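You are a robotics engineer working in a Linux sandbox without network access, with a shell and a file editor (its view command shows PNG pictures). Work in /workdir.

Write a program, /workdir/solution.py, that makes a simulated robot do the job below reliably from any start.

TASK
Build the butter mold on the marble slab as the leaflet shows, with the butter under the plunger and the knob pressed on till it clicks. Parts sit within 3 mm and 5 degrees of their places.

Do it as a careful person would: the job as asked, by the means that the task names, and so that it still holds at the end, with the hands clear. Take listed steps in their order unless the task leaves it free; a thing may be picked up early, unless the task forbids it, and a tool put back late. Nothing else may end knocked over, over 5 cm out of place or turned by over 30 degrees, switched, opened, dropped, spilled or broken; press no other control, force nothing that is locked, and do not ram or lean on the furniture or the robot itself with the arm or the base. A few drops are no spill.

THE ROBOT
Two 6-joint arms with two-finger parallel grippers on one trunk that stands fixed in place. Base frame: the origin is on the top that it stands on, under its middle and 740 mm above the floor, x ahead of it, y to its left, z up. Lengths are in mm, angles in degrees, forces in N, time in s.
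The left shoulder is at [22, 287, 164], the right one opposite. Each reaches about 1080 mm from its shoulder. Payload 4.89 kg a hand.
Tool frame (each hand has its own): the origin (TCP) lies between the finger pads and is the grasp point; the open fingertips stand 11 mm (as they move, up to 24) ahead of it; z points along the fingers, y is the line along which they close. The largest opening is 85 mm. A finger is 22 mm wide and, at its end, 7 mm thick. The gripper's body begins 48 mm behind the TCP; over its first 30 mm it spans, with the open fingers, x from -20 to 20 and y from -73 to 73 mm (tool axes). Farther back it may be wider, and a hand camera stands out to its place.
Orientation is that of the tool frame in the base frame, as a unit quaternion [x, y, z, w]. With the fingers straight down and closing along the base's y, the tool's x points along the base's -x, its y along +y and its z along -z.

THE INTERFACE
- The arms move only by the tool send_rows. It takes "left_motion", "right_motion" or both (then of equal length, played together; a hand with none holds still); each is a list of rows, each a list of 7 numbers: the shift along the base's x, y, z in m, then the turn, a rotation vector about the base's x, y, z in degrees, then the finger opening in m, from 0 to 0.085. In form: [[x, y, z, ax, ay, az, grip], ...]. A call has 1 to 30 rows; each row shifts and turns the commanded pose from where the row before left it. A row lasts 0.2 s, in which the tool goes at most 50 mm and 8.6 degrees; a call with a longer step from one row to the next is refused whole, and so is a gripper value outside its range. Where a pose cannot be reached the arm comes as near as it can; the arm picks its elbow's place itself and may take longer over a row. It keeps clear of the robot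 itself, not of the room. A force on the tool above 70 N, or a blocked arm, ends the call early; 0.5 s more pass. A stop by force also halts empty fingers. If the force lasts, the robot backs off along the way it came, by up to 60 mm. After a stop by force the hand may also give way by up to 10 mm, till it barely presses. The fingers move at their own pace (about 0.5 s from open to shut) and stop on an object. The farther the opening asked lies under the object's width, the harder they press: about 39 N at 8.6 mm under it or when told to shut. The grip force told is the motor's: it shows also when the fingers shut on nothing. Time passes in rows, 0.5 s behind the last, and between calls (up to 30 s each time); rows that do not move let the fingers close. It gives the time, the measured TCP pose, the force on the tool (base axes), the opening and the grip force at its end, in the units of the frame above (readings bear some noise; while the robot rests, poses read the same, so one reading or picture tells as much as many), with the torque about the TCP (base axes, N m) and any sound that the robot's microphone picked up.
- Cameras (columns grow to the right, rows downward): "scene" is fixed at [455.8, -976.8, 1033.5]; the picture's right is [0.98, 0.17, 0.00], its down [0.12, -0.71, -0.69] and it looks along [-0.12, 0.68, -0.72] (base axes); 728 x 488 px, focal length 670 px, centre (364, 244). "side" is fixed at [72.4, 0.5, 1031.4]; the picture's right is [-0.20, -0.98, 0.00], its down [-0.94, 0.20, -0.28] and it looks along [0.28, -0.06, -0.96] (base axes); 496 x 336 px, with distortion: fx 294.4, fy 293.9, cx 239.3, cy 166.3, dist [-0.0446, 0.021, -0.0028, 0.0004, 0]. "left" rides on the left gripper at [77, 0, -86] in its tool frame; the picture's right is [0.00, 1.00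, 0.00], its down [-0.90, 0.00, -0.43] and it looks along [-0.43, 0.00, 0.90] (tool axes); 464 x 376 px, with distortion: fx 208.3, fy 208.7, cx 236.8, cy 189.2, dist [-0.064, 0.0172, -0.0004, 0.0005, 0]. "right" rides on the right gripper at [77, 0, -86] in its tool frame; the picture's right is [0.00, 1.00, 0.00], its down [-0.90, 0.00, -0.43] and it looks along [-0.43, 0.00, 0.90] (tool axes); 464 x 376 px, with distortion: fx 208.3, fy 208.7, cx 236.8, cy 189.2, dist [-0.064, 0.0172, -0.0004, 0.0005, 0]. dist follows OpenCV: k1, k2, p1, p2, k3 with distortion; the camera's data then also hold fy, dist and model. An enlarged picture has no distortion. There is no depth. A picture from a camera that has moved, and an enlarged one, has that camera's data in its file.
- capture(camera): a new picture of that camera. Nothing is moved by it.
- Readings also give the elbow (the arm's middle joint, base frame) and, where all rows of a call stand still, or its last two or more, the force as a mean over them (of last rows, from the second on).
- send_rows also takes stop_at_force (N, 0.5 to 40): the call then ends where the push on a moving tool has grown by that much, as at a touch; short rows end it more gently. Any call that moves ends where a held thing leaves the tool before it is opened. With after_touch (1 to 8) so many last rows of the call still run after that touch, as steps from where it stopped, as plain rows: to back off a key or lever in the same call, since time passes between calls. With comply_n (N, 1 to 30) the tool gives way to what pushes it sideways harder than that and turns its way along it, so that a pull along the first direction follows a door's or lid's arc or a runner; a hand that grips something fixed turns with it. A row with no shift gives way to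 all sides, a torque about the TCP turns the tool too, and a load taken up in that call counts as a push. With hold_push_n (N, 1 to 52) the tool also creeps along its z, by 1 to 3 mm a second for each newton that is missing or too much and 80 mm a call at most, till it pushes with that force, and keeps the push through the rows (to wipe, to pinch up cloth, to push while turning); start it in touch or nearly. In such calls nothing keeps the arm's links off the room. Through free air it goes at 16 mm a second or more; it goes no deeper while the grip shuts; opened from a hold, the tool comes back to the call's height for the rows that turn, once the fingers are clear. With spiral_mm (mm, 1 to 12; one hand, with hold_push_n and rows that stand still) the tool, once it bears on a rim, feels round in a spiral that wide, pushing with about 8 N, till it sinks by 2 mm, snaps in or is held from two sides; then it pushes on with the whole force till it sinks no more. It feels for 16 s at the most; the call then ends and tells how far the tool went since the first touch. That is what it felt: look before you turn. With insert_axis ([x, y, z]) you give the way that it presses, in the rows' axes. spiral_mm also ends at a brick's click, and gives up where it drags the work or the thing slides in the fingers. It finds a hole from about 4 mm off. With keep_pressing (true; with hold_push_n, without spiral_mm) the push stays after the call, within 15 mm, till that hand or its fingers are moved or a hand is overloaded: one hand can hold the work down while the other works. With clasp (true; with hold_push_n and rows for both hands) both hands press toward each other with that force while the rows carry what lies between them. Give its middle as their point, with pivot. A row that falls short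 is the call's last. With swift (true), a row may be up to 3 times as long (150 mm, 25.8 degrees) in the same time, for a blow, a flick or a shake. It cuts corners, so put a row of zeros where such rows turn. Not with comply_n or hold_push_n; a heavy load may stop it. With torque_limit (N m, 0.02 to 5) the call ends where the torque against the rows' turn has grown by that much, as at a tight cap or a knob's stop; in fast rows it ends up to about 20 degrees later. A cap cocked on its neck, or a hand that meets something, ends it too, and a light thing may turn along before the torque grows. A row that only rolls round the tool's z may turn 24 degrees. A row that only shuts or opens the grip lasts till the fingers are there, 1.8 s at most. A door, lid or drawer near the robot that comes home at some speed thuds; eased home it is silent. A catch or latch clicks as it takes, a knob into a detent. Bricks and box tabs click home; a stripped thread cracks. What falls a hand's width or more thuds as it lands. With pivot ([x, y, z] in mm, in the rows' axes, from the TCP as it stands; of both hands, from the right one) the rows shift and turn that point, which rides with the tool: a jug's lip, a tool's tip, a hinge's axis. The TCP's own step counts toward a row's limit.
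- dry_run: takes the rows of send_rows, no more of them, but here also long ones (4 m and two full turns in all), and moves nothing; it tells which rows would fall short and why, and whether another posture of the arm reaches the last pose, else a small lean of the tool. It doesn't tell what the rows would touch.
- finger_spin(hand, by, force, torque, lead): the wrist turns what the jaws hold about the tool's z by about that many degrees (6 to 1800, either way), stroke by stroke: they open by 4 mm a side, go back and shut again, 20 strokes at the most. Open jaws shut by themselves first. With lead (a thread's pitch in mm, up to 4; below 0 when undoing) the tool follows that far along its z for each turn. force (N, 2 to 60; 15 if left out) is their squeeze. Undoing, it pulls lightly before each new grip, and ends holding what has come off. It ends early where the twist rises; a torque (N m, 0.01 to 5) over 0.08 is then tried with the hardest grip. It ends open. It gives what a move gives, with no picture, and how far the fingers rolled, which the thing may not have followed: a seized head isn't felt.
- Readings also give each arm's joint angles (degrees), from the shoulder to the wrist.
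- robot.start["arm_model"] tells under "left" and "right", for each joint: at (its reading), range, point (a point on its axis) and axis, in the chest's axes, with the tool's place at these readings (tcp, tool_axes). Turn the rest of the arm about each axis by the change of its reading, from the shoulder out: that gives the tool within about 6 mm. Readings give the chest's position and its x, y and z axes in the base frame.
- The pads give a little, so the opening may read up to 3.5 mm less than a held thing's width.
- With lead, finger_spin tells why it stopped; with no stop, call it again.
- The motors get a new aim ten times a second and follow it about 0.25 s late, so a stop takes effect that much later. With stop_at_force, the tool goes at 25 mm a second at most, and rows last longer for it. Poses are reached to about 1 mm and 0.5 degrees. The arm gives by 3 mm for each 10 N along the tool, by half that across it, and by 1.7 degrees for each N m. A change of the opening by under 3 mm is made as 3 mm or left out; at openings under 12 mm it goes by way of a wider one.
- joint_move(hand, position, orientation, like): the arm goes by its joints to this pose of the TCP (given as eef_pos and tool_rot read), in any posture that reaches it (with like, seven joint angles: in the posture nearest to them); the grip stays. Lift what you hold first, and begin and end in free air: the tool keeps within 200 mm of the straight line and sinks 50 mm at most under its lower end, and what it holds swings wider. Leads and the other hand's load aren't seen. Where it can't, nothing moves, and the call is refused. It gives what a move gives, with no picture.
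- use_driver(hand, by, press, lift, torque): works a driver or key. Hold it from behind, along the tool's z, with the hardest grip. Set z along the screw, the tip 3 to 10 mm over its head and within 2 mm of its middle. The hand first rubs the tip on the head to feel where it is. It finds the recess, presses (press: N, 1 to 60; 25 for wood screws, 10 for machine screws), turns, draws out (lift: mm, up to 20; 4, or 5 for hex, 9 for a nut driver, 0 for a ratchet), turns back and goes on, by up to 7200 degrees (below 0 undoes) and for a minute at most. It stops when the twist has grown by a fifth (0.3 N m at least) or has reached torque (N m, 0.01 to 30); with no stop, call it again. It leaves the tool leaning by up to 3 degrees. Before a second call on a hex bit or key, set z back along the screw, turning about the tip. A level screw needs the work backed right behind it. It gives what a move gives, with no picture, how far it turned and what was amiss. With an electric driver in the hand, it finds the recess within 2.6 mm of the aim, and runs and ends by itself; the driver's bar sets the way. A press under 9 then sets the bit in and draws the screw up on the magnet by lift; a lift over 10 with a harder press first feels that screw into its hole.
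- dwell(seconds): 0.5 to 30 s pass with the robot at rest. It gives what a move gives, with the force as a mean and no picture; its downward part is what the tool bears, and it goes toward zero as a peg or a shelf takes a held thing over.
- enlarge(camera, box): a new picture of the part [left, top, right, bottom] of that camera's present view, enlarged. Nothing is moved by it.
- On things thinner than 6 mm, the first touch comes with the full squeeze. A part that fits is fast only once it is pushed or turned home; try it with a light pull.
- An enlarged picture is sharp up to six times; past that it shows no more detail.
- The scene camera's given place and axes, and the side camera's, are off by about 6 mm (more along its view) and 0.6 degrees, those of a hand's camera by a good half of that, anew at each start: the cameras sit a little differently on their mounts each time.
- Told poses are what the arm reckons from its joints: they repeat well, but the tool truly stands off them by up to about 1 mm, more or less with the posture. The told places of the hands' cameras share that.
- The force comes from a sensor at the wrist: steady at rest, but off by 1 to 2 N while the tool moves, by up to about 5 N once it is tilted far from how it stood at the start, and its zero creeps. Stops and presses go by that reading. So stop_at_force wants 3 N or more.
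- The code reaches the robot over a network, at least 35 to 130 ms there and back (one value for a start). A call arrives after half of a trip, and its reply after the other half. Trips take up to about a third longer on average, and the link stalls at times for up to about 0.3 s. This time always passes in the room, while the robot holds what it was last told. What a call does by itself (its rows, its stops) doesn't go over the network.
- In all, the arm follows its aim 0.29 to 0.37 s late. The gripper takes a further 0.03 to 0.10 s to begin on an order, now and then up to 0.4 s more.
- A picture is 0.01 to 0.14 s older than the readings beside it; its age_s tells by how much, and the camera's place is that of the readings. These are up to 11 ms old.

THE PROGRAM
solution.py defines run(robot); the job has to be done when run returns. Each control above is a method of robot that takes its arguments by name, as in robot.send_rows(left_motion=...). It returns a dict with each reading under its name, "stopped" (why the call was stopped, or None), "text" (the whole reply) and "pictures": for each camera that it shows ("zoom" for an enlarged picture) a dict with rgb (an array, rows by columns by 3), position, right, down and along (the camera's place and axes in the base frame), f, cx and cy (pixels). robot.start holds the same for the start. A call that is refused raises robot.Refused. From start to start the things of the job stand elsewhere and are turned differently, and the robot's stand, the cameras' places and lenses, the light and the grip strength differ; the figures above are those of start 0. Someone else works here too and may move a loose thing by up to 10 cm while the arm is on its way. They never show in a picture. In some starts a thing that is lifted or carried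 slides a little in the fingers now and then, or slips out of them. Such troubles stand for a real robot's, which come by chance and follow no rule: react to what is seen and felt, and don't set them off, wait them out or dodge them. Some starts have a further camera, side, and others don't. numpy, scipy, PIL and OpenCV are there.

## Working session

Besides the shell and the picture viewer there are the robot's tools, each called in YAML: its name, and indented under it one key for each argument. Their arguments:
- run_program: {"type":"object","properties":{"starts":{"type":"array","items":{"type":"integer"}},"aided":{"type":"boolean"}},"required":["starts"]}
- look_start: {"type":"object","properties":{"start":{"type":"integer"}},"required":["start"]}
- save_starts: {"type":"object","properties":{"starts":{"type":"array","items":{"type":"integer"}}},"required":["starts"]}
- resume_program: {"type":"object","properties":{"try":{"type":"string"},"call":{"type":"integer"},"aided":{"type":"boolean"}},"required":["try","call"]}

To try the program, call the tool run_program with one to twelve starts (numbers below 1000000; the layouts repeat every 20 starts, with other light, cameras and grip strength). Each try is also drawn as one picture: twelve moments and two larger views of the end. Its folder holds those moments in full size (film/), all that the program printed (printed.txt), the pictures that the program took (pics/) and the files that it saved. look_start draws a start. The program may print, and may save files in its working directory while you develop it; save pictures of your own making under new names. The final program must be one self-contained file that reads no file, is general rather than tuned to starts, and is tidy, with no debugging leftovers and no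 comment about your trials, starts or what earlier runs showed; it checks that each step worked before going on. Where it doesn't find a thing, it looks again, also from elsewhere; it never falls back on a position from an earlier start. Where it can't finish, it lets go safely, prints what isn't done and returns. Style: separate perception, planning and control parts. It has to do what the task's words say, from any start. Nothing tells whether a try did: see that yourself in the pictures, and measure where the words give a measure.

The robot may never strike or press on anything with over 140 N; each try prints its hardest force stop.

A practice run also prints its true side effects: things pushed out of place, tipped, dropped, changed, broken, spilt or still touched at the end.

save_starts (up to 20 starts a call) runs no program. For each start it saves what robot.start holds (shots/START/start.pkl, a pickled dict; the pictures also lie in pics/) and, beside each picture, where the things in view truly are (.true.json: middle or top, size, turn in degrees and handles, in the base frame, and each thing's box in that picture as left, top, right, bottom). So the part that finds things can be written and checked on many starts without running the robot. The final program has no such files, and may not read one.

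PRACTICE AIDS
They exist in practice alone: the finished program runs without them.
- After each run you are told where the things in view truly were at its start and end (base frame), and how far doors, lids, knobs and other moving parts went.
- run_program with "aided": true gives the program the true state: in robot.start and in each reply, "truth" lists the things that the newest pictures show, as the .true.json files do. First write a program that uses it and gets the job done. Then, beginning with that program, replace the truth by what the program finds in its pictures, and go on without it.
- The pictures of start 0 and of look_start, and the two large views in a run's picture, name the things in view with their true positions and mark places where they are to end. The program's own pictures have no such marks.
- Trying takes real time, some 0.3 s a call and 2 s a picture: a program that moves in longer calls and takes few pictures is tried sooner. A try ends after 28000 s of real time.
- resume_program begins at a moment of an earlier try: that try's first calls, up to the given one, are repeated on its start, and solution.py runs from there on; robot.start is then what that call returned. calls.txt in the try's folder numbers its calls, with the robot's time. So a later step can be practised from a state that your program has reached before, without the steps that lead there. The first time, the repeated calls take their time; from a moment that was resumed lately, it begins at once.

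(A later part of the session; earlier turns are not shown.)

run_program:
  starts: [70,71,72,73,74,75,76,77,78,79]

```text
start 70: the program ran to its end; ended at 1237 s after 480 calls; force stops 0; side effects: none; picture: runs/039_start70/film.png
truly, at the start (base frame, mm): marble slab middle [246.0, 17.0, 14.0], turned -97.0 degrees; long mold board middle [322.0, 264.0, 38.0], turned -84.0 degrees; short mold board middle [269.0, 258.0, 42.0], turned -84.0 degrees; long mold board middle [215.0, 252.0, 38.0], turned -84.0 degrees; short mold board middle [161.0, 246.0, 42.0], turned -84.0 degrees; cold butter block middle [282.0, -189.0, 23.0], turned -128.0 degrees; butter plunger middle [359.0, -357.0, 42.0], turned 172.0 degrees; mold yoke middle [96.0, -281.0, 15.0], turned 180.0 degrees; plunger knob middle [143.0, -128.0, 18.0], turned 124.0 degrees; butter mold leaflet middle [505.0, 9.0, 133.0], turned -91.0 degrees; green rack board middle [242.0, 255.0, 10.0], turned -84.0 degrees; ball of twine middle [526.0, 560.0, 35.0], turned -160.0 degrees
truly, at the end (base frame, mm): marble slab middle [246.0, 17.0, 14.0], turned -97.0 degrees; long mold board middle [214.0, 21.0, 50.0], turned -97.0 degrees; short mold board middle [252.0, 66.0, 62.0], turned -7.0 degrees; long mold board middle [277.0, 13.0, 50.0], turned -97.0 degrees; short mold board middle [240.0, -33.0, 62.0], turned -7.0 degrees; cold butter block middle [245.0, 17.0, 43.0], turned -95.0 degrees; butter plunger middle [246.0, 16.0, 92.0], turned -97.0 degrees; mold yoke middle [246.0, 16.0, 86.0], turned -97.0 degrees; plunger knob middle [59.0, -94.0, 18.0], turned 28.0 degrees; green parts board middle [261.0, -264.0, 9.0], turned -94.0 degrees; green rack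 board middle [241.0, 255.0, 10.0], turned -84.0 degrees; butter mold leaflet middle [505.0, 9.0, 133.0], turned -91.0 degrees
[318   735] Trying again: the knob has moved.
[321   740] gone ['knob'] # 78
[337   782] Trying again: the part is not felt where it was seen.
[351   825] Trying again: the part is not felt where it was seen.
[365   869] Trying again: the part is not felt where it was seen.
[379   917] Trying again: the part is not felt where it was seen.
[393   964] Trying again: the part is not felt where it was seen.
[407  1012] Trying again: the part is not felt where it was seen.
[421  1054] Trying again: the part is not felt where it was seen.
[435  1098] Trying again: the part is not felt where it was seen.
[449  1141] Trying again: the part is not felt where it was seen.
[463  1182] Trying again: the part is not felt where it was seen.
[477  1225] Trying again: the part is not felt where it was seen.
[477  1225] Stopped: the same step went wrong too often.
[480  1236] Not done: the knob is not in its place; the knob is not pressed on.
[480  1236] END built 7

start 71: the program ran to its end; ended at 754 s after 337 calls; force stops 0; side effects: none; picture: runs/039_start71/film.png
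truly, at the start (base frame, mm): marble slab middle [342.0, 41.0, 14.0], turned -87.0 degrees; long mold board middle [441.0, 314.0, 38.0], turned -87.0 degrees; short mold board middle [387.0, 312.0, 42.0], turned -87.0 degrees; long mold board middle [333.0, 309.0, 38.0], turned -87.0 degrees; short mold board middle [279.0, 306.0, 42.0], turned -87.0 degrees; cold butter block middle [430.0, -231.0, 23.0], turned -171.0 degrees; butter plunger middle [421.0, -370.0, 40.0], turned -126.0 degrees; mold yoke middle [171.0, -230.0, 6.0], turned -48.0 degrees; plunger knob middle [339.0, -118.0, 18.0], turned -71.0 degrees; butter mold leaflet middle [603.0, -27.0, 133.0], turned -91.0 degrees; green parts board middle [346.0, -245.0, 9.0], turned -90.0 degrees; ball of twine middle [626.0, 560.0, 35.0], turned -160.0 degrees; green rack board middle [360.0, 310.0, 10.0], turned -87.0 degrees; notebook middle [581.0, -500.0, 7.0], turned -86.0 degrees
truly, at the end (base frame, mm): marble slab middle [342.0, 41.0, 14.0], turned -87.0 degrees; long mold board middle [310.0, 39.0, 50.0], turned 93.0 degrees; short mold board middle [339.0, 90.0, 62.0], turned -177.0 degrees; long mold board middle [374.0, 42.0, 50.0], turned 93.0 degrees; short mold board middle [344.0, -10.0, 62.0], turned -177.0 degrees; cold butter block middle [342.0, 40.0, 43.0], turned -87.0 degrees; butter plunger middle [343.0, 41.0, 92.0], turned -87.0 degrees; mold yoke middle [342.0, 41.0, 86.0], turned -87.0 degrees; plunger knob middle [343.0, 41.0, 133.0], turned -52.0 degrees; green parts board middle [346.0, -245.0, 9.0], turned -90.0 degrees; green rack board middle [360.0, 310.0, 10.0], turned -87.0 degrees
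[337   754] The butter mold is built.
[337   754] END built 8

start 72: the program ran to its end; ended at 767 s after 330 calls; force stops 0; side effects: none; picture: runs/039_start72/film.png
truly, at the start (base frame, mm): marble slab middle [264.0, 76.0, 14.0], turned -85.0 degrees; long mold board middle [389.0, 303.0, 38.0], turned -91.0 degrees; short mold board middle [335.0, 304.0, 42.0], turned -91.0 degrees; long mold board middle [281.0, 305.0, 38.0], turned -91.0 degrees; short mold board middle [227.0, 307.0, 42.0], turned -91.0 degrees; cold butter block middle [370.0, -120.0, 23.0], turned -86.0 degrees; butter plunger middle [386.0, -273.0, 42.0], turned 152.0 degrees; mold yoke middle [202.0, -262.0, 14.0], turned -159.0 degrees; plunger knob middle [247.0, -99.0, 26.0], turned 55.0 degrees; butter mold leaflet middle [546.0, 85.0, 133.0], turned -89.0 degrees; green parts board middle [304.0, -179.0, 9.0], turned -86.0 degrees; green rack board middle [308.0, 305.0, 10.0], turned -91.0 degrees; notebook middle [531.0, -450.0, 7.0], turned -86.0 degrees; ball of twine middle [576.0, 610.0, 35.0], turned -160.0 degrees
truly, at the end (base frame, mm): marble slab middle [264.0, 76.0, 14.0], turned -85.0 degrees; long mold board middle [232.0, 74.0, 50.0], turned 95.0 degrees; short mold board middle [261.0, 126.0, 62.0], turned -176.0 degrees; long mold board middle [296.0, 79.0, 50.0], turned 95.0 degrees; short mold board middle [268.0, 26.0, 62.0], turned 4.0 degrees; cold butter block middle [263.0, 77.0, 43.0], turned -86.0 degrees; butter plunger middle [265.0, 76.0, 92.0], turned -85.0 degrees; mold yoke middle [265.0, 77.0, 86.0], turned 94.0 degrees; plunger knob middle [265.0, 76.0, 133.0], turned 63.0 degrees; green rack board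 middle [310.0, 305.0, 10.0], turned -91.0 degrees; green parts board middle [304.0, -179.0, 9.0], turned -86.0 degrees; butter mold leaflet middle [546.0, 85.0, 133.0], turned -89.0 degrees
[330   767] The butter mold is built.
[330   767] END built 8

start 73: the program ran to its end; ended at 677 s after 328 calls; force stops 0; side effects: none; picture: runs/039_start73/film.png
truly, at the start (base frame, mm): marble slab middle [257.0, 45.0, 14.0], turned -77.0 degrees; long mold board middle [359.0, 347.0, 38.0], turned -85.0 degrees; short mold board middle [305.0, 343.0, 42.0], turned -85.0 degrees; long mold board middle [251.0, 338.0, 38.0], turned -85.0 degrees; short mold board middle [198.0, 334.0, 42.0], turned -85.0 degrees; cold butter block middle [401.0, -247.0, 23.0], turned 157.0 degrees; butter plunger middle [297.0, -320.0, 40.0], turned -76.0 degrees; mold yoke middle [136.0, -188.0, 11.0], turned 146.0 degrees; plunger knob middle [304.0, -189.0, 26.0], turned 29.0 degrees; butter mold leaflet middle [541.0, 35.0, 133.0], turned -93.0 degrees; green rack board middle [278.0, 340.0, 10.0], turned -85.0 degrees; green parts board middle [296.0, -195.0, 9.0], turned -90.0 degrees; notebook middle [531.0, -450.0, 7.0], turned -86.0 degrees; ball of twine middle [576.0, 610.0, 35.0], turned -160.0 degrees
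truly, at the end (base frame, mm): marble slab middle [257.0, 45.0, 14.0], turned -77.0 degrees; long mold board middle [226.0, 38.0, 50.0], turned 103.0 degrees; short mold board middle [247.0, 94.0, 62.0], turned -168.0 degrees; long mold board middle [288.0, 52.0, 50.0], turned -78.0 degrees; short mold board middle [268.0, -4.0, 62.0], turned -168.0 degrees; cold butter block middle [259.0, 45.0, 43.0], turned -78.0 degrees; butter plunger middle [258.0, 46.0, 92.0], turned -78.0 degrees; mold yoke middle [257.0, 45.0, 86.0], turned 102.0 degrees; plunger knob middle [258.0, 46.0, 133.0], turned 71.0 degrees; green rack board middle [277.0, 340.0, 10.0], turned -85.0 degrees; green parts board middle [296.0, -195.0, 9.0], turned -90.0 degrees
[187   360] gone ['butter'] # 47
[328   677] The butter mold is built.
[328   677] END built 8

start 74: the program ran to its end; ended at 833 s after 350 calls; force stops 0; side effects: none; picture: runs/039_start74/film.png
truly, at the start (base frame, mm): marble slab middle [265.0, 81.0, 14.0], turned -92.0 degrees; long mold board middle [371.0, 334.0, 38.0], turned -96.0 degrees; short mold board middle [317.0, 340.0, 42.0], turned -96.0 degrees; long mold board middle [263.0, 345.0, 38.0], turned -96.0 degrees; short mold board middle [209.0, 351.0, 42.0], turned -96.0 degrees; cold butter block middle [358.0, -147.0, 23.0], turned -86.0 degrees; butter plunger middle [371.0, -259.0, 42.0], turned -127.0 degrees; mold yoke middle [152.0, -200.0, 11.0], turned -110.0 degrees; plunger knob middle [248.0, -81.0, 18.0], turned -30.0 degrees; butter mold leaflet middle [541.0, 21.0, 133.0], turned -92.0 degrees; green rack board middle [290.0, 342.0, 10.0], turned -96.0 degrees; ball of twine middle [576.0, 610.0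, 35.0], turned -160.0 degrees; green parts board middle [292.0, -206.0, 9.0], turned -86.0 degrees
truly, at the end (base frame, mm): marble slab middle [265.0, 81.0, 14.0], turned -93.0 degrees; long mold board middle [233.0, 82.0, 50.0], turned 87.0 degrees; short mold board middle [267.0, 131.0, 62.0], turned 178.0 degrees; long mold board middle [297.0, 80.0, 50.0], turned 87.0 degrees; short mold board middle [262.0, 31.0, 62.0], turned -2.0 degrees; cold butter block middle [264.0, 82.0, 43.0], turned -93.0 degrees; butter plunger middle [264.0, 81.0, 92.0], turned -92.0 degrees; mold yoke middle [264.0, 81.0, 86.0], turned -93.0 degrees; plunger knob middle [264.0, 81.0, 133.0], turned -19.0 degrees; green rack board middle [291.0, 342.0, 10.0], turned -96.0 degrees; green parts board middle [292.0, -206.0, 9.0], turned -86.0 degrees; butter mold leaflet middle [541.0, 21.0, 133.0], turned -92.0 degrees
[309   732] Trying again: the knob has moved.
[350   833] The butter mold is built.
[350   833] END built 8

start 75: the program ran to its end; ended at 948 s after 427 calls; force stops 0; side effects: none; picture: runs/039_start75/film.png
truly, at the start (base frame, mm): marble slab middle [266.0, -35.0, 14.0], turned -101.0 degrees; long mold board middle [372.0, 220.0, 38.0], turned -87.0 degrees; short mold board middle [319.0, 217.0, 42.0], turned -87.0 degrees; long mold board middle [265.0, 214.0, 38.0], turned -87.0 degrees; short mold board middle [211.0, 211.0, 42.0], turned -87.0 degrees; cold butter block middle [366.0, -211.0, 23.0], turned 116.0 degrees; butter plunger middle [325.0, -372.0, 42.0], turned 179.0 degrees; mold yoke middle [189.0, -295.0, 22.0], turned 107.0 degrees; plunger knob middle [405.0, -329.0, 26.0], turned 12.0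 degrees; butter mold leaflet middle [535.0, -27.0, 133.0], turned -88.0 degrees; notebook middle [531.0, -550.0, 7.0], turned -86.0 degrees; green rack board middle [292.0, 216.0, 10.0], turned -87.0 degrees; green parts board middle [296.0, -295.0, 9.0], turned -90.0 degrees; ball of twine middle [576.0, 510.0, 35.0], turned -160.0 degrees
truly, at the end (base frame, mm): marble slab middle [266.0, -35.0, 14.0], turned -101.0 degrees; long mold board middle [234.0, -29.0, 50.0], turned -101.0 degrees; short mold board middle [256.0, -85.0, 62.0], turned 169.0 degrees; long mold board middle [297.0, -41.0, 50.0], turned -101.0 degrees; short mold board middle [275.0, 14.0, 62.0], turned -11.0 degrees; cold butter block middle [264.0, -35.0, 43.0], turned -102.0 degrees; butter plunger middle [266.0, -35.0, 92.0], turned -101.0 degrees; mold yoke middle [265.0, -35.0, 86.0], turned 79.0 degrees; plunger knob middle [266.0, -35.0, 133.0], turned 75.0 degrees; green parts board middle [296.0, -295.0, 9.0], turned -90.0 degrees; green rack board middle [291.0, 216.0, 10.0], turned -87.0 degrees; butter mold leaflet middle [535.0, -27.0, 133.0], turned -88.0 degrees
[156   281] Trying again: the left hand was stopped on its way.
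[156   281] Trying again: the short board slipped out of the fingers.
[207   412] Trying again: the right hand was stopped on its way.
[207   412] Trying again: the short board slipped out of the fingers.
[427   948] The butter mold is built.
[427   948] END built 8

start 76: the program ran to its end; ended at 768 s after 339 calls; force stops 0; side effects: none; picture: runs/039_start76/film.png
truly, at the start (base frame, mm): marble slab middle [259.0, 39.0, 14.0], turned -97.0 degrees; long mold board middle [368.0, 365.0, 38.0], turned -78.0 degrees; short mold board middle [315.0, 353.0, 42.0], turned -78.0 degrees; long mold board middle [263.0, 342.0, 38.0], turned -78.0 degrees; short mold board middle [210.0, 330.0, 42.0], turned -78.0 degrees; cold butter block middle [380.0, -129.0, 23.0], turned 86.0 degrees; butter plunger middle [367.0, -314.0, 42.0], turned -77.0 degrees; mold yoke middle [171.0, -243.0, 19.0], turned 168.0 degrees; plunger knob middle [270.0, -169.0, 26.0], turned -136.0 degrees; ball of twine middle [576.0, 610.0, 35.0], turned -160.0 degrees; butter mold leaflet middle [541.0, 64.0, 133.0], turned -89.0 degrees; green rack board middle [289.0, 348.0, 10.0], turned -78.0 degrees; green parts board middle [287.0, -220.0, 9.0], turned -83.0 degrees
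truly, at the end (base frame, mm): marble slab middle [259.0, 39.0, 14.0], turned -97.0 degrees; long mold board middle [227.0, 42.0, 50.0], turned 83.0 degrees; short mold board middle [265.0, 89.0, 62.0], turned 173.0 degrees; long mold board middle [291.0, 35.0, 50.0], turned 83.0 degrees; short mold board middle [253.0, -11.0, 62.0], turned -7.0 degrees; cold butter block middle [259.0, 38.0, 43.0], turned 84.0 degrees; butter plunger middle [259.0, 40.0, 92.0], turned -97.0 degrees; mold yoke middle [260.0, 39.0, 86.0], turned -97.0 degrees; plunger knob middle [259.0, 40.0, 133.0], turned -115.0 degrees; green rack board middle [287.0, 347.0, 10.0], turned -78.0 degrees; green parts board middle [287.0, -220.0, 9.0], turned -83.0 degrees; butter mold leaflet middle [541.0, 64.0, 133.0], turned -89.0 degrees
[182   400] Trying again: the slab has been moved.
[339   768] The butter mold is built.
[339   768] END built 8

start 77: the program ran to its end; ended at 1477 s after 571 calls; force stops 0; side effects: none; picture: runs/039_start77/film.png
truly, at the start (base frame, mm): marble slab middle [264.0, 74.0, 14.0], turned -103.0 degrees; long mold board middle [383.0, 309.0, 38.0], turned -97.0 degrees; short mold board middle [329.0, 316.0, 42.0], turned -97.0 degrees; long mold board middle [276.0, 322.0, 38.0], turned -97.0 degrees; short mold board middle [222.0, 328.0, 42.0], turned -97.0 degrees; cold butter block middle [379.0, -183.0, 23.0], turned -12.0 degrees; butter plunger middle [336.0, -283.0, 42.0], turned 157.0 degrees; mold yoke middle [192.0, -278.0, 12.0], turned -82.0 degrees; plunger knob middle [248.0, -51.0, 18.0], turned 138.0 degrees; butter mold leaflet middle [556.0, 108.0, 133.0], turned -89.0 degrees; ball of twine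 middle [576.0, 610.0, 35.0], turned -160.0 degrees; green rack board middle [302.0, 319.0, 10.0], turned -97.0 degrees; green parts board middle [306.0, -215.0, 9.0], turned -84.0 degrees
truly, at the end (base frame, mm): marble slab middle [264.0, 74.0, 14.0], turned -103.0 degrees; long mold board middle [233.0, 81.0, 50.0], turned 77.0 degrees; short mold board middle [276.0, 123.0, 62.0], turned 167.0 degrees; long mold board middle [296.0, 67.0, 50.0], turned 77.0 degrees; short mold board middle [253.0, 25.0, 62.0], turned -13.0 degrees; cold butter block middle [263.0, 74.0, 43.0], turned 77.0 degrees; butter plunger middle [265.0, 74.0, 92.0], turned -103.0 degrees; mold yoke middle [265.0, 74.0, 86.0], turned 77.0 degrees; plunger knob middle [247.0, -50.0, 18.0], turned 137.0 degrees; green rack board middle [306.0, 318.0, 10.0], turned -97.0 degrees; green parts board middle [306.0, -215.0, 9.0], turned -84.0 degrees; butter mold leaflet middle [556.0, 108.0, 133.0], turned -89.0 degrees
[ 86   148] Trying again: the long board has slid in the fingers.
[328   689] Trying again: the fingers did not close on the yoke.
[331   696] gone ['yoke'] # 76
[380   850] Trying again: the knob had to be slid into the clear.
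[397   920] Trying again: the knob had to be slid into the clear.
[414   964] Trying again: the knob had to be slid into the clear.
[431  1038] Trying again: the knob had to be slid into the clear.
[435  1044] gone ['knob'] # 88
[450  1082] Trying again: the knob had to be slid into the clear.
[467  1156] Trying again: the knob had to be slid into the clear.
[484  1201] Trying again: the knob had to be slid into the clear.
[501  1245] Trying again: the knob had to be slid into the clear.
[518  1287] Trying again: the knob had to be slid into the clear.
[535  1358] Trying again: the knob had to be slid into the clear.
[552  1424] Trying again: the knob had to be slid into the clear.
[569  1472] Trying again: the knob had to be slid into the clear.
[569  1472] Stopped: the same step went wrong too often.
[571  1477] Not done: the knob is not in its place; the knob is not pressed on.
[571  1477] END built 7

start 78: the program ran to its end; ended at 479 s after 219 calls; force stops 0; side effects: none; picture: runs/039_start78/film.png
truly, at the start (base frame, mm): marble slab middle [339.0, 102.0, 14.0], turned -89.0 degrees; long mold board middle [440.0, 370.0, 38.0], turned -97.0 degrees; short mold board middle [386.0, 377.0, 42.0], turned -97.0 degrees; long mold board middle [333.0, 383.0, 38.0], turned -97.0 degrees; short mold board middle [279.0, 389.0, 42.0], turned -97.0 degrees; cold butter block middle [386.0, -93.0, 23.0], turned 35.0 degrees; butter plunger middle [443.0, -248.0, 42.0], turned 118.0 degrees; mold yoke middle [254.0, -261.0, 14.0], turned -64.0 degrees; plunger knob middle [260.0, -53.0, 26.0], turned -51.0 degrees; butter mold leaflet middle [602.0, 78.0, 133.0], turned -89.0 degrees; green rack board middle [359.0, 380.0,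 10.0], turned -97.0 degrees; ball of twine middle [626.0, 660.0, 35.0], turned -160.0 degrees; green parts board middle [341.0, -156.0, 9.0], turned -94.0 degrees
truly, at the end (base frame, mm): marble slab middle [339.0, 102.0, 14.0], turned -89.0 degrees; long mold board middle [307.0, 102.0, 50.0], turned 91.0 degrees; short mold board middle [397.0, 226.0, 18.0], turned -175.0 degrees; long mold board middle [371.0, 102.0, 50.0], turned 91.0 degrees; short mold board middle [339.0, 152.0, 62.0], turned 0.0 degrees; cold butter block middle [386.0, -93.0, 23.0], turned 35.0 degrees; butter plunger middle [443.0, -248.0, 42.0], turned 118.0 degrees; mold yoke middle [254.0, -261.0, 14.0], turned -64.0 degrees; plunger knob middle [260.0, -53.0, 26.0], turned -51.0 degrees; green rack board middle [356.0, 380.0, 10.0], turned -96.0 degrees; butter mold leaflet middle [602.0, 78.0, 133.0], turned -89.0 degrees; ball of twine middle [626.0, 660.0, 35.0], turned -160.0 degrees; green parts board middle [341.0, -156.0, 9.0], turned -94.0 degrees
[104   209] Trying again: the long board has slid in the fingers.
[141   312] Trying again: the left hand was stopped on its way.
[141   312] Trying again: the short board slipped out of the fingers.
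Traceback (most recent call last):
  File "solution.py", line 2351, in run
    try: _run(_Spy(robot)); _say('END built', len(DBG['b'].scene.built), loud=True)
         ~~~~^^^^^^^^^^^^^
  File "solution.py", line 2246, in run
    action()
    ~~~~~~^^
  File "solution.py", line 2216, in build
    persist(self.scene, self.advance, step)
    ~~~~~~~^^^^^^^^^^^^^^^^^^^^^^^^^^^^^^^^
  File "solution.py", line 2236, in persist
    return action(*arguments)
  File "solution.py", line 2281, in outer
    try: r = inner(*a, **k)
             ~~~~~^^^^^^^^^
  File "solution.py", line 2185, in advance
    delivery = self.replan(goal) if mover.holder else self.fetch(part, goal)
                                                      ~~~~~~~~~~^^^^^^^^^^^^
  File "solution.py", line 2171, in fetch
    self.drag(part, drags_into_the_clear(self.scene, part))
                    ~~~~~~~~~~~~~~~~~~~~^^^^^^^^^^^^^^^^^^
  File "solution.py", line 1565, in drags_into_the_clear
    return sorted(travels, key=merit, reverse=True)
  File "solution.py", line 1558, in merit
    return (max(np.clip(rooms, -8, 8) - strains) - length(travel) / 50
            ~~~^^^^^^^^^^^^^^^^^^^^^^^^^^^^^^^^^
ValueError: max() iterable argument is empty

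start 79: the program ran to its end; ended at 727 s after 353 calls; force stops 0; side effects: none; picture: runs/039_start79/film.png
truly, at the start (base frame, mm): marble slab middle [265.0, 77.0, 14.0], turned -101.0 degrees; long mold board middle [377.0, 352.0, 38.0], turned -82.0 degrees; short mold board middle [324.0, 345.0, 42.0], turned -82.0 degrees; long mold board middle [270.0, 337.0, 38.0], turned -82.0 degrees; short mold board middle [217.0, 330.0, 42.0], turned -82.0 degrees; cold butter block middle [382.0, -133.0, 23.0], turned 85.0 degrees; butter plunger middle [384.0, -287.0, 42.0], turned 24.0 degrees; mold yoke middle [165.0, -240.0, 12.0], turned -109.0 degrees; plunger knob middle [182.0, -76.0, 18.0], turned 87.0 degrees; butter mold leaflet middle [543.0, 30.0, 133.0], turned -91.0 degrees; ball of twine middle [576.0, 610.0, 35.0], turned -160.0 degrees; green rack board middle [297.0, 341.0, 10.0], turned -82.0 degrees
truly, at the end (base frame, mm): marble slab middle [265.0, 77.0, 14.0], turned -101.0 degrees; long mold board middle [234.0, 83.0, 50.0], turned 79.0 degrees; short mold board middle [275.0, 126.0, 62.0], turned 169.0 degrees; long mold board middle [297.0, 71.0, 50.0], turned 79.0 degrees; short mold board middle [255.0, 28.0, 62.0], turned -11.0 degrees; cold butter block middle [264.0, 77.0, 43.0], turned 79.0 degrees; butter plunger middle [265.0, 78.0, 92.0], turned 79.0 degrees; mold yoke middle [265.0, 77.0, 86.0], turned -102.0 degrees; plunger knob middle [265.0, 78.0, 133.0], turned 92.0 degrees; green rack board middle [297.0, 341.0, 10.0], turned -82.0 degrees; green parts board middle [292.0, -217.0, 9.0], turned -98.0 degrees
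[353   727] The butter mold is built.
[353   727] END built 8
```

```bash
cd /workdir && ls && wc -l src/*.py && ls runs | tail -15
```

```text
__pycache__
build.sh
dev
mont.py
pics
res.sh
runs
shots
solution.py
src
src_v1
src_v2
src_v3
start0
summ.py
    95 src/00_head.py
   444 src/10_models.py
   423 src/20_perception.py
   603 src/30_planning.py
   135 src/40_control.py
   550 src/50_job.py
  2250 total
034_start69
035_start63
036_start69
037_start63
038_start65
039_start70
039_start71
039_start72
039_start73
039_start74
039_start75
039_start76
039_start77
039_start78
039_start79
```

```bash
cd /workdir && cat src/00_head.py src/10_models.py
```

```text
"""Builds the butter mold on the marble slab, in the order of the leaflet.

Parts of this file:
  geometry    rigid poses
  models      the shapes of the parts, the fixtures and the gripper, and the leaflet's steps
  perception  finds things in the hand cameras' pictures by colour, then fits their edges
  planning    arm kinematics, collision checks, routes, viewpoints, grasps and regrasps
  control     moves, grips and pictures
  job         picks, places and checks each part, and recovers where something went wrong

Lengths are in mm, angles in degrees, forces in N. A pose is a 4 x 4 matrix.
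"""
import contextlib
import functools
import itertools
from dataclasses import dataclass, field, replace

import cv2
import numpy as np
from scipy.sparse.csgraph import dijkstra
from scipy.spatial import ConvexHull
from scipy.spatial.transform import Rotation


class Trouble(Exception):
    """A step did not go as planned; it may be tried again after a fresh look."""


# ======================================================================================
# Geometry
# ======================================================================================

def pose(rotation=np.eye(3), position=(0, 0, 0)):
    matrix = np.eye(4)
    matrix[:3, :3], matrix[:3, 3] = rotation, position
    return matrix


def shift(x, y, z):
    return pose(position=(x, y, z))


def turn(axis, degrees):
    return pose(Rotation.from_euler(axis, degrees, degrees=True).as_matrix())


def twist(six):
    """The pose of a shift and a rotation vector."""
    return pose(Rotation.from_rotvec(six[3:], degrees=True).as_matrix(), six[:3])


def untwist(matrix):
    return np.r_[matrix[:3, 3], Rotation.from_matrix(matrix[:3, :3]).as_rotvec(degrees=True)]


def inverse(matrix):
    return pose(matrix[:3, :3].T, -matrix[:3, :3].T @ matrix[:3, 3])


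def apply(matrix, points):
    return np.asarray(points, float) @ matrix[:3, :3].T + matrix[:3, 3]


def length(vectors):
    return np.linalg.norm(vectors, axis=-1)


def unit(vectors):
    return vectors / np.maximum(length(vectors), 1e-9)[..., None]


def angle(a, b):
    return np.degrees(np.arccos(np.clip((unit(a) * unit(b)).sum(-1), -1, 1)))


def heading(matrix):
    return np.degrees(np.arctan2(matrix[1, 0], matrix[0, 0]))


def raised(matrix, height):
    return shift(0, 0, height) @ matrix


def line(start, end, step=8.0):
    """Poses from start to end; a degree of turn counts as three millimetres."""
    change = untwist(inverse(start) @ end)
    count = int(np.ceil(max(length(change[:3]), 3 * length(change[3:]), 1e-3) / step))
    return np.array([start @ twist(change * part) for part in np.linspace(0, 1, count + 1)])


UP = np.array([0.0, 0.0, 1.0])
DOWN = turn("y", 180)
ALL_TURNS = np.array([pose(matrix) for matrix in Rotation.random(3000, 0).as_matrix()])


# ======================================================================================
# Models
# ======================================================================================

class Solid:
    """A convex piece of a shape."""

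    def __init__(self, rings, colour=None):
        points = np.concatenate(rings)
        hull = ConvexHull(points)
        self.corners = points[hull.vertices]
        self.faces = points[hull.simplices]
        self.planes = np.unique(hull.equations.round(3), axis=0)
        self.low, self.high = points.min(0), points.max(0)
        self.colour = colour

    def inside(self):
        """Points well inside, on a grid."""
        counts = np.ceil((self.high - self.low) / 9).astype(int)
        axes = [low + (high - low) * (np.arange(n) + 0.5) / n
                for low, high, n in zip(self.low, self.high, counts)]
        grid = np.array(list(itertools.product(*axes)))
        return grid[self.distance(grid, 1) < -2]

    def distance(self, points, horizon):
        """A lower bound of each point's distance, below zero inside."""
        result = length(points - points.clip(self.low, self.high))
        near = result < horizon
        by_planes = (points[near] @ self.planes[:, :3].T + self.planes[:, 3]).max(1)
        result[near] = np.where(result[near] > 0, np.maximum(result[near], by_planes), by_planes)
        return result

    def hides(self, points, eye, swell):
        """Which points have this solid, grown by swell, between them and the eye."""
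        middle, rays = (self.low + self.high) / 2, eye - points
        near = length(np.cross(middle - points, unit(rays))) < length(self.high - middle) + 2
        height = points[near] @ self.planes[:, :3].T + self.planes[:, 3] - swell
        slope = rays[near] @ self.planes[:, :3].T
        crossing = -height / np.where(np.abs(slope) < 1e-9, 1e-9, slope)
        entering = slope <= -1e-9
        near[near] = (np.where(entering, crossing, 0).max(1).clip(min=0)
                      < np.where(entering, 1, crossing).min(1).clip(max=1))
        return near


@dataclass(eq=False)
class Grip:
    """A way to hold a part: the tool's pose in the part's frame."""
    tool: np.ndarray
    width: float
    cost: float


class Shape:
    """A rigid body: convex solids that hide and collide, and the edges that pictures show.

    The rests are the ways in which it can lie on the table, the handiest one first.
    """

    def __init__(self, name, solids, edges=None, symmetries=(np.eye(4),), rests=(np.eye(4),),
                 grips=()):
        self.name, self.solids, self.colour = name, solids, solids[0].colour
        self.symmetries, self.rests, self.grips = np.array(symmetries), rests, grips
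        self.grip_tools = np.array([grip.tool for grip in grips])
        self.grip_costs = np.array([grip.cost for grip in grips])
        self.corners = np.concatenate([solid.corners for solid in solids])
        self.centre = (self.corners.min(0) + self.corners.max(0)) / 2
        self.radius = length(self.corners - self.centre).max()
        if edges is not None:
            counts = np.maximum(1, (length(edges[:, 1] - edges[:, 0]) / 2.5).round()).astype(int)
            parts = np.concatenate([(np.arange(n) + 0.5) / n for n in counts])[:, None]
            start, end, self.left, self.right = np.repeat(edges, counts, 0).transpose(1, 0, 2)
            self.marks, self.tangents = start + parts * (end - start), unit(end - start)
            self.sharp = angle(self.left, self.right) > 42

    def skin(self):
        """Points all over the surface, for collision checks."""
        points = []
        for a, b, c in np.concatenate([solid.faces for solid in self.solids]):
            n = int(max(length(b - a), length(c - a), length(c - b)) / 5) + 1
            i, j = np.array([(i, j) for i in range(n + 1) for j in range(n + 1 - i)]).T / n
            points.append(a + np.outer(i, b - a) + np.outer(j, c - a))
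        points = np.concatenate([self.corners] + points)
        return points[np.unique(np.floor(points / 7), axis=0, return_index=True)[1]]

    def grounded(self, turned):
        """The pose with that turn, the middle over the origin and the lowest point at zero."""
        centred = turned @ shift(*-self.centre)
        return raised(centred, -apply(centred, self.corners)[:, 2].min())


@dataclass(eq=False)
class Thing:
    shape: Shape
    pose: np.ndarray = field(default_factory=lambda: np.eye(4))

    def __str__(self):
        return self.shape.name

    @property
    def centre(self):
        return apply(self.pose, self.shape.centre)

    @property
    def corners(self):
        return apply(self.pose, self.shape.corners)

    def distance(self, points, horizon):
        """A lower bound of each point's distance; it is tight up to the horizon."""
        result = length(points - self.centre) - self.shape.radius
        near = result < horizon
        if near.any():
            local = apply(inverse(self.pose), points[near])
            result[near] = np.min([s.distance(local, horizon) for s in self.shape.solids], axis=0)
        return result

    def hides(self, points, eye, swell):
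        hidden = length(np.cross(self.centre - points, unit(eye - points))) < self.shape.radius + 2
        if hidden.any():
            into = inverse(self.pose)
            local, eye = apply(into, points[hidden]), apply(into, eye)
            hidden[hidden] = np.any([s.hides(local, eye, swell) for s in self.shape.solids], axis=0)
        return hidden

    def nearest(self, wanted):
        """Of the poses that look like the wanted one, the one least turned from this thing's."""
        if self.shape is KNOB:
            (xx, xy), (yx, yy) = (inverse(wanted) @ self.pose)[:2, :2]
            return wanted @ turn("z", np.degrees(np.arctan2(yx - xy, xx + yy)))
        return max(wanted @ self.shape.symmetries,
                   key=lambda option: np.sum(option[:3, :3] * self.pose[:3, :3]))

    def deviation(self, wanted):
        """How far the middle is from the wanted pose (mm) and how far it is turned (degrees)."""
        return (length(self.centre - apply(wanted, self.shape.centre)),
                length(untwist(inverse(self.nearest(wanted)) @ self.pose)[3:]))


def rectangle(size_x, size_y, radius=0.0, at=(0, 0)):
    corners = np.array([[1, 1], [-1, 1], [-1, -1], [1, -1]]) * (
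        np.array([size_x, size_y]) / 2 - radius) + at
    if not radius:
        return corners
    arcs = np.radians(np.linspace(0, 90, 5) + 90 * np.arange(4)[:, None])
    return (corners[:, None] + radius * np.dstack([np.cos(arcs), np.sin(arcs)])).reshape(-1, 2)


def prism(outline, *heights):
    return [np.c_[outline, np.full(len(outline), z)] for z in heights]


def lathe(profile, x=0.0):
    arc = np.radians(np.arange(0, 360, 12))
    return [np.c_[x + r * np.cos(arc), r * np.sin(arc), np.full(len(arc), z)] for r, z in profile]


def block(xs, ys, zs):
    return [np.array(list(itertools.product(xs, ys, zs)), float)]


def plank(half_outline):
    """A board 10 mm thick, standing in the xz plane, from the right half of its outline."""
    x, z = np.array(half_outline + [(-x, z) for x, z in half_outline[::-1]], float).T
    return [np.c_[x, np.full(len(x), y), z] for y in (5, -5)]


def edges_of(rings, hollow=False):
    """Edges of the surface through the rings: start, end and the normals of both faces."""
    rings = np.array(rings)
    onward = np.roll(rings, -1, 1)
    across = onward - rings
    walls = unit(np.cross(across[:-1] + across[1:], rings[1:] - rings[:-1])) * (-1 if hollow else 1)
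    cap = np.broadcast_to(unit(np.cross(rings[0], onward[0]).sum(0)), rings[:1].shape)
    faces = np.concatenate([-cap, walls, cap])
    around = np.stack([rings, onward, faces[:-1], faces[1:]], 2)
    along = np.stack([rings[:-1], rings[1:], walls, np.roll(walls, 1, 1)], 2)
    return np.concatenate([around, along]).reshape(-1, 4, 3)


def fingertip_reach(opening):
    """How far the fingertips stand ahead of the TCP; the fingers swing on links of 57 mm."""
    return np.sqrt(57.1 ** 2 - (opening / 2 - 4.9) ** 2) - 32.4


def grips(width, point, depth, leans=(0,), frame=np.eye(4), cost=0.0):
    """Grips that close along the frame's y and come from its +z, leaning about y.

    The lower corner of their pads, which are 22 mm wide, lies depth under the point.
    """
    return [Grip(shift(*point) @ frame @ shift(0, 0, 11 * np.sin(np.radians(abs(lean))) - depth)
                 @ turn("y", lean) @ DOWN @ turn("z", flip) @ shift(0, 0, -fingertip_reach(width)),
                 width, cost + abs(lean) / 10)
            for lean in leans for flip in (0, 180)]


def spread(limit, step):
    return np.arange(-limit, limit + 1, step)


def half_turns(axes, centre=(0, 0, 0)):
    """The identity and the half turns about the given axes through the centre."""
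    there = shift(*centre)
    return [np.eye(4)] + [there @ turn(axis, 180) @ inverse(there) for axis in axes]


def mirrored(some_grips, symmetries):
    return [Grip(same @ grip.tool, grip.width, grip.cost)
            for same in symmetries for grip in some_grips]


def board_grips(half_length, height, offsets):
    """By the faces from above; besides, by the faces from other sides or across the height."""
    found = []
    for x in offsets:
        found += grips(10, (x, 0, height), 32, spread(50, 10), cost=abs(x) / 8)
    spare = grips(10, (half_length, 0, height / 2), 22, spread(60, 20), turn("y", 90), 8)
    for x in (0, half_length - 12):
        spare += grips(10, (x, 0, 0), 22, spread(60, 20), turn("y", 180), 8)
    spare += grips(10, (half_length - 12, 0, height), 22, spread(60, 20), cost=8)
    for x in (0, half_length - 9, -half_length + 9, half_length / 2.5, -half_length / 2.5):
        for depth in (8, 6):
            spare += grips(height, (x, -5, height / 2), depth, spread(60, 15), turn("x", 90), 16 - depth)
    return found + mirrored(spare, half_turns("z"))


def make_long_board():
    outline = plank([(75, 0), (75, 60), (55.5, 60), (55.5, 34), (44.5, 34), (44.5, 60)])
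    pieces = [((-75, 75), (0, 34)), ((-44.5, 44.5), (0, 60)), ((55.5, 75), (0, 60)),
              ((-75, -55.5), (0, 60))]
    return Shape("long board", [Solid(block(xs, (-5, 5), zs), "light") for xs, zs in pieces],
                 edges_of(outline), half_turns("z"), BOARD_RESTS, board_grips(75, 60, (0, -20, 20)))


def make_short_board():
    outline = plank([(26.5, 0), (26.5, 26), (37.5, 26), (37.5, 0), (52, 0), (52, 52)])
    pieces = [((-52, 52), (26, 52)), ((-26.5, 26.5), (0, 52)), ((37.5, 52), (0, 52)),
              ((-52, -37.5), (0, 52))]
    peg = lathe([(4, 52), (4, 67), (3, 68)])
    solids = [Solid(block(xs, (-5, 5), zs), "dark") for xs, zs in pieces] + [Solid(peg, "light")]
    return Shape("short board", solids, np.r_[edges_of(outline), edges_of(peg)], half_turns("z"),
                 BOARD_RESTS, board_grips(52, 52, (0, -8, 8)))


def make_butter():
    rounding = [(4 - 4 * np.sin(a), 4 - 4 * np.cos(a)) for a in np.radians([15, 45, 75, 90])]
    levels = rounding + [(inset, 30 - z) for inset, z in rounding[::-1]]
    rings = [prism(rectangle(84 - 2 * inset, 48 - 2 * inset, 4 - inset), z)[0]
             for inset, z in levels]
    symmetries = half_turns("xyz", (0, 0, 15))
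    ways = []
    for x in (-15, 0, 15):
        ways += grips(48, (x, 0, 30), 13, spread(45, 15), cost=abs(x) / 8)
    ways += grips(48, (42, 0, 15), 18, spread(45, 15), turn("y", 90), 8)
    for x in (-28, 0, 28):
        ways += grips(30, (x, 24, 15), 18, spread(45, 15), turn("x", -90), 8)
    return Shape("butter", [Solid(rings, "butter")], edges_of(rings), symmetries,
                 (*BOARD_RESTS, turn("y", 90)), mirrored(ways, symmetries))


def make_plunger():
    pieces = [prism(rectangle(88, 52), 0, 11), lathe([(8, 11), (8, 55.5), (6.5, 57)]),
              lathe([(5, 57), (5, 65.5), (3.5, 67)])]
    ways = []
    for yaw, lean in itertools.product((0, 90, 45, 135), spread(105, 15)):
        ways += grips(16, (0, 0, 42), 14, frame=turn("z", yaw) @ turn("y", lean),
                      cost=abs(lean) / 10 + (yaw % 90 > 0))
    for x in (-32, 0, 32):
        ways += grips(52, (x, 0, 0), 10, spread(45, 15), turn("y", 180), 10)
    for x in (-32, 32):
        ways += grips(52, (x, 0, 11), 9, spread(45, 15), cost=10)
        ways += grips(11, (x, 0, 5.5), 8, spread(45, 15), turn("y", 90 * np.sign(x))
                      @ turn("z", 90), 10)
    return Shape("plunger", [Solid(rings, "light") for rings in pieces],
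                 np.concatenate([edges_of(rings) for rings in pieces]), half_turns("z"),
                 [np.eye(4), turn("x", 108), turn("y", 125)], ways)


def make_yoke():
    body = prism(rectangle(132, 36, 8), 0, 12)
    holes = [lathe([(r, 0), (r, 12)], x) for r, x in ((8.9, 0), (4.65, -50), (4.65, 50))]
    symmetries = half_turns("xyz", (0, 0, 6))
    ways = []
    for x in (0, 12, 25, 38, 50):
        for depth in (10, 8):
            ways += grips(36, (x, 0, 12), depth, spread(70, 10), cost=x / 12 + (10 - depth))
        ways += grips(12, (x, 18, 6), 18, spread(45, 15), turn("x", -90), 10)
    ways += grips(36, (66, 0, 6), 22, spread(20, 20), turn("y", 90), 10)
    return Shape("yoke", [Solid(body, "dark")],
                 np.concatenate([edges_of(body)] + [edges_of(hole, True) for hole in holes]),
                 symmetries, BOARD_RESTS, mirrored(ways, symmetries))


def make_knob():
    head = lathe([(10.5, 12), (17.5, 16), (19, 22), (19, 27), (15, 33), (7, 36)])
    neck = lathe([(10.5, 0), (10.5, 12)])
    socket = edges_of(lathe([(6.4, 0), (5.2, 1.2)]), True)[:30]
    symmetries = [turn("z", yaw) for yaw in range(0, 360, 15)]
    ways = [grip for lean in range(-165, 181, 15)
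            for grip in grips(38, (0, 0, 24), 10, frame=turn("y", lean), cost=abs(lean) / 10)]
    return Shape("knob", [Solid(head, "dark"), Solid(neck, "dark")],
                 np.r_[edges_of(head), edges_of(neck), socket], symmetries,
                 [np.eye(4), turn("x", 75), turn("x", 180)], mirrored(ways, symmetries[:12]))


def make_slab():
    body = prism(rectangle(190, 140), 0, 28)
    grooves = [edges_of(prism(rectangle(151.6, 11.2, at=(0, y)), 20, 28), True) for y in (-32, 32)]
    return Shape("slab", [Solid(body, "white")], np.concatenate([edges_of(body)] + grooves),
                 half_turns("z"))


def make_green_board(name, width, ribs, rib_top):
    pieces = [prism(rectangle(width, 230, 12), 0, 8)] + [prism(rib, 8, rib_top) for rib in ribs]
    return Shape(name, [Solid(rings, "green") for rings in pieces],
                 np.concatenate([edges_of(rings) for rings in pieces]))


@functools.lru_cache(maxsize=None)
def gripper(opening, with_housing=True):
    """The gripper in the tool frame; without its housing, what its own camera sees of it."""
    half, tip = opening / 2, fingertip_reach(opening)
    knuckle_y, knuckle_z = 64 + opening / 9, -66 - opening / 5
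    pieces = [block((-20, 20), (-26, 26), (-48,)) + block((-22, 22), (-43, 43), (-78, -100))]
    for side in (1, -1):
        pieces.append(block((-11, 11), (side * half, side * (half + 7.5)), (tip - 38, tip)))
        pieces.append(block((-9, 9), (side * (half + 2), side * (half + 14)), (tip - 42, tip - 6)))
        pieces.append(block((-14, 14), (side * (half + 2), side * (half + 22)), (tip - 39,))
                      + block((-19.5, 19.5), (side * (half + 1), side * (half + 16)), (tip - 47,))
                      + block((-19.5, 19.5), (side * 7, side * 20), (-88,))
                      + block((-14, 14), (side * knuckle_y,), (knuckle_z - 6, knuckle_z + 6)))
    if with_housing:
        pieces += [[ring[::3] for ring in lathe([(40, -150), (40, -97)])],
                   block((-58, -36), (-16, 16), (-122, -84)),
                   block((64, 103), (-16, 16), (-118, -79)),
                   block((36, 70), (-9, 9), (-124, -98))]
    return Shape("gripper", [Solid(rings) for rings in pieces])


@functools.lru_cache(maxsize=None)
def rod(radius, span):
    rings = lathe([(radius, -20), (radius, span + 20)])
    return Shape("link", [Solid([ring[::3] for ring in rings])])


BOARD_RESTS = (np.eye(4), turn("x", 90))
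LONG, SHORT, BUTTER = make_long_board(), make_short_board(), make_butter()
PLUNGER, YOKE, KNOB, SLAB = make_plunger(), make_yoke(), make_knob(), make_slab()
TRAY = make_green_board("tray", 220, [rectangle(8, 60, at=(x, -70)) for x in (-30, 30)], 18)
RACK = make_green_board("rack", 200, [rectangle(60, 6, at=(0, y + side))
                                      for y in (-81, -27, 27, 81) for side in (-8.8, 8.8)], 20)
# The leaflet's frame lies in the middle of its front foot, with x toward the wall.
LEAFLET = Shape("leaflet", [Solid(block((-3, 196), (-215, 215), (0,))
                                  + block((145, 160), (-215, 215), (268,)))])
HANGINGS = Shape("things on the wall", [Solid(block((-110, 0), (-900, 900), (400, 1000)))])
CAMERA_POST = Shape("camera post", [Solid(block((-120, 75), (-60, 60), (0, 150))),
                                    Solid(block((-400, 25), (-30, 30), (150,))
                                          + block((-400, -100), (-30, 30), (900,)))])
CAMERA = pose(Rotation.from_matrix(np.array([[0, 1, 0], [-0.902, 0, -0.431],
                                             [-0.431, 0, 0.902]]).T).as_matrix(), (77, 0, -86))


@dataclass(frozen=True, eq=False)
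class Step:
    """A part and its place in the slab's frame.

    It first engages entry above that place. The guides are points of earlier steps' parts,
    in the slab's frame, that it has to meet wherever they truly are.
    """
    name: str
    shape: Shape
    place: np.ndarray
    entry: float
    guides: tuple = ()


WALLS = ((0, (0, 32, 75)), (1, (0, -32, 75)), (2, (50, 0, 75)), (3, (-50, 0, 75)))
STEPS = (
    Step("first long board", LONG, shift(0, 32, 20), 8),
    Step("second long board", LONG, shift(0, -32, 20), 8),
    Step("first short board", SHORT, shift(50, 0, 28) @ turn("z", 90), 52,
         ((0, (50, 32, 70)), (1, (50, -32, 70)))),
    Step("second short board", SHORT, shift(-50, 0, 28) @ turn("z", 90), 52,
         ((0, (-50, 32, 70)), (1, (-50, -32, 70)))),
    Step("butter", BUTTER, shift(0, 0, 28), 52, WALLS),
    Step("plunger", PLUNGER, shift(0, 0, 58), 22, WALLS),
    Step("yoke", YOKE, shift(0, 0, 80), 45, ((2, (50, 0, 92)), (3, (-50, 0, 92)))),
    Step("knob", KNOB, shift(0, 0, 115), 10, ((5, (0, 0, 122)),)),
)


class Scene:
    """What is known of the table: the things on it, those lost from sight, and those built in."""

    def __init__(self):
        self.things = [Thing(CAMERA_POST)]
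        self.lost, self.built = [], []
        self.slab = Thing(SLAB)
        self.wall = 700.0
        self.setbacks, self.chance = 0, np.random.default_rng(0)

    @property
    def mold(self):
        return [self.slab] + self.built

    def cheapest(self, costs, count=None):
        """The indices of the finite costs, in rising order; setbacks bring other options up."""
        shaken = costs + 0.7 * self.setbacks * self.chance.random(len(costs))
        return np.argsort(shaken)[:np.isfinite(costs).sum()][:count]

    def loose(self, shape):
        return [thing for thing in self.things if thing.shape is shape and thing not in self.built]

    def lose(self, thing):
        self.things = [other for other in self.things if other is not thing]
        self.lost = [other for other in self.lost if other is not thing] + [thing]

    def regain(self, thing, place):
        self.lost.remove(thing)
        self.things.append(thing)
        thing.pose = place

    def carry_along(self, former):
        """Moves the built parts as the slab has moved from its former pose."""
        self.slab.pose = Thing(SLAB, former).nearest(self.slab.pose)
        for part in self.built:
            part.pose = self.slab.pose @ inverse(former) @ part.pose

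    def seat(self, step):
        """The pose that the step's part has to take, given where its guides truly are."""
        wanted = self.slab.pose @ step.place
        if not step.guides:
            return wanted
        meant = apply(self.slab.pose, [point for _, point in step.guides])
        found = np.array([apply(self.built[index].pose @ inverse(self.built[index].nearest(
            self.slab.pose @ STEPS[index].place)), point)
            for (index, _), point in zip(step.guides, meant)])
        before, after = ((points - points.mean(0)) @ [1, 1j, 0] for points in (meant, found))
        yaw = np.angle(np.vdot(before, after), deg=True) if len(meant) == 2 else 0
        return (shift(*found.mean(0)[:2], 0) @ turn("z", yaw) @ shift(*-meant.mean(0)[:2], 0)
                @ wanted)
```

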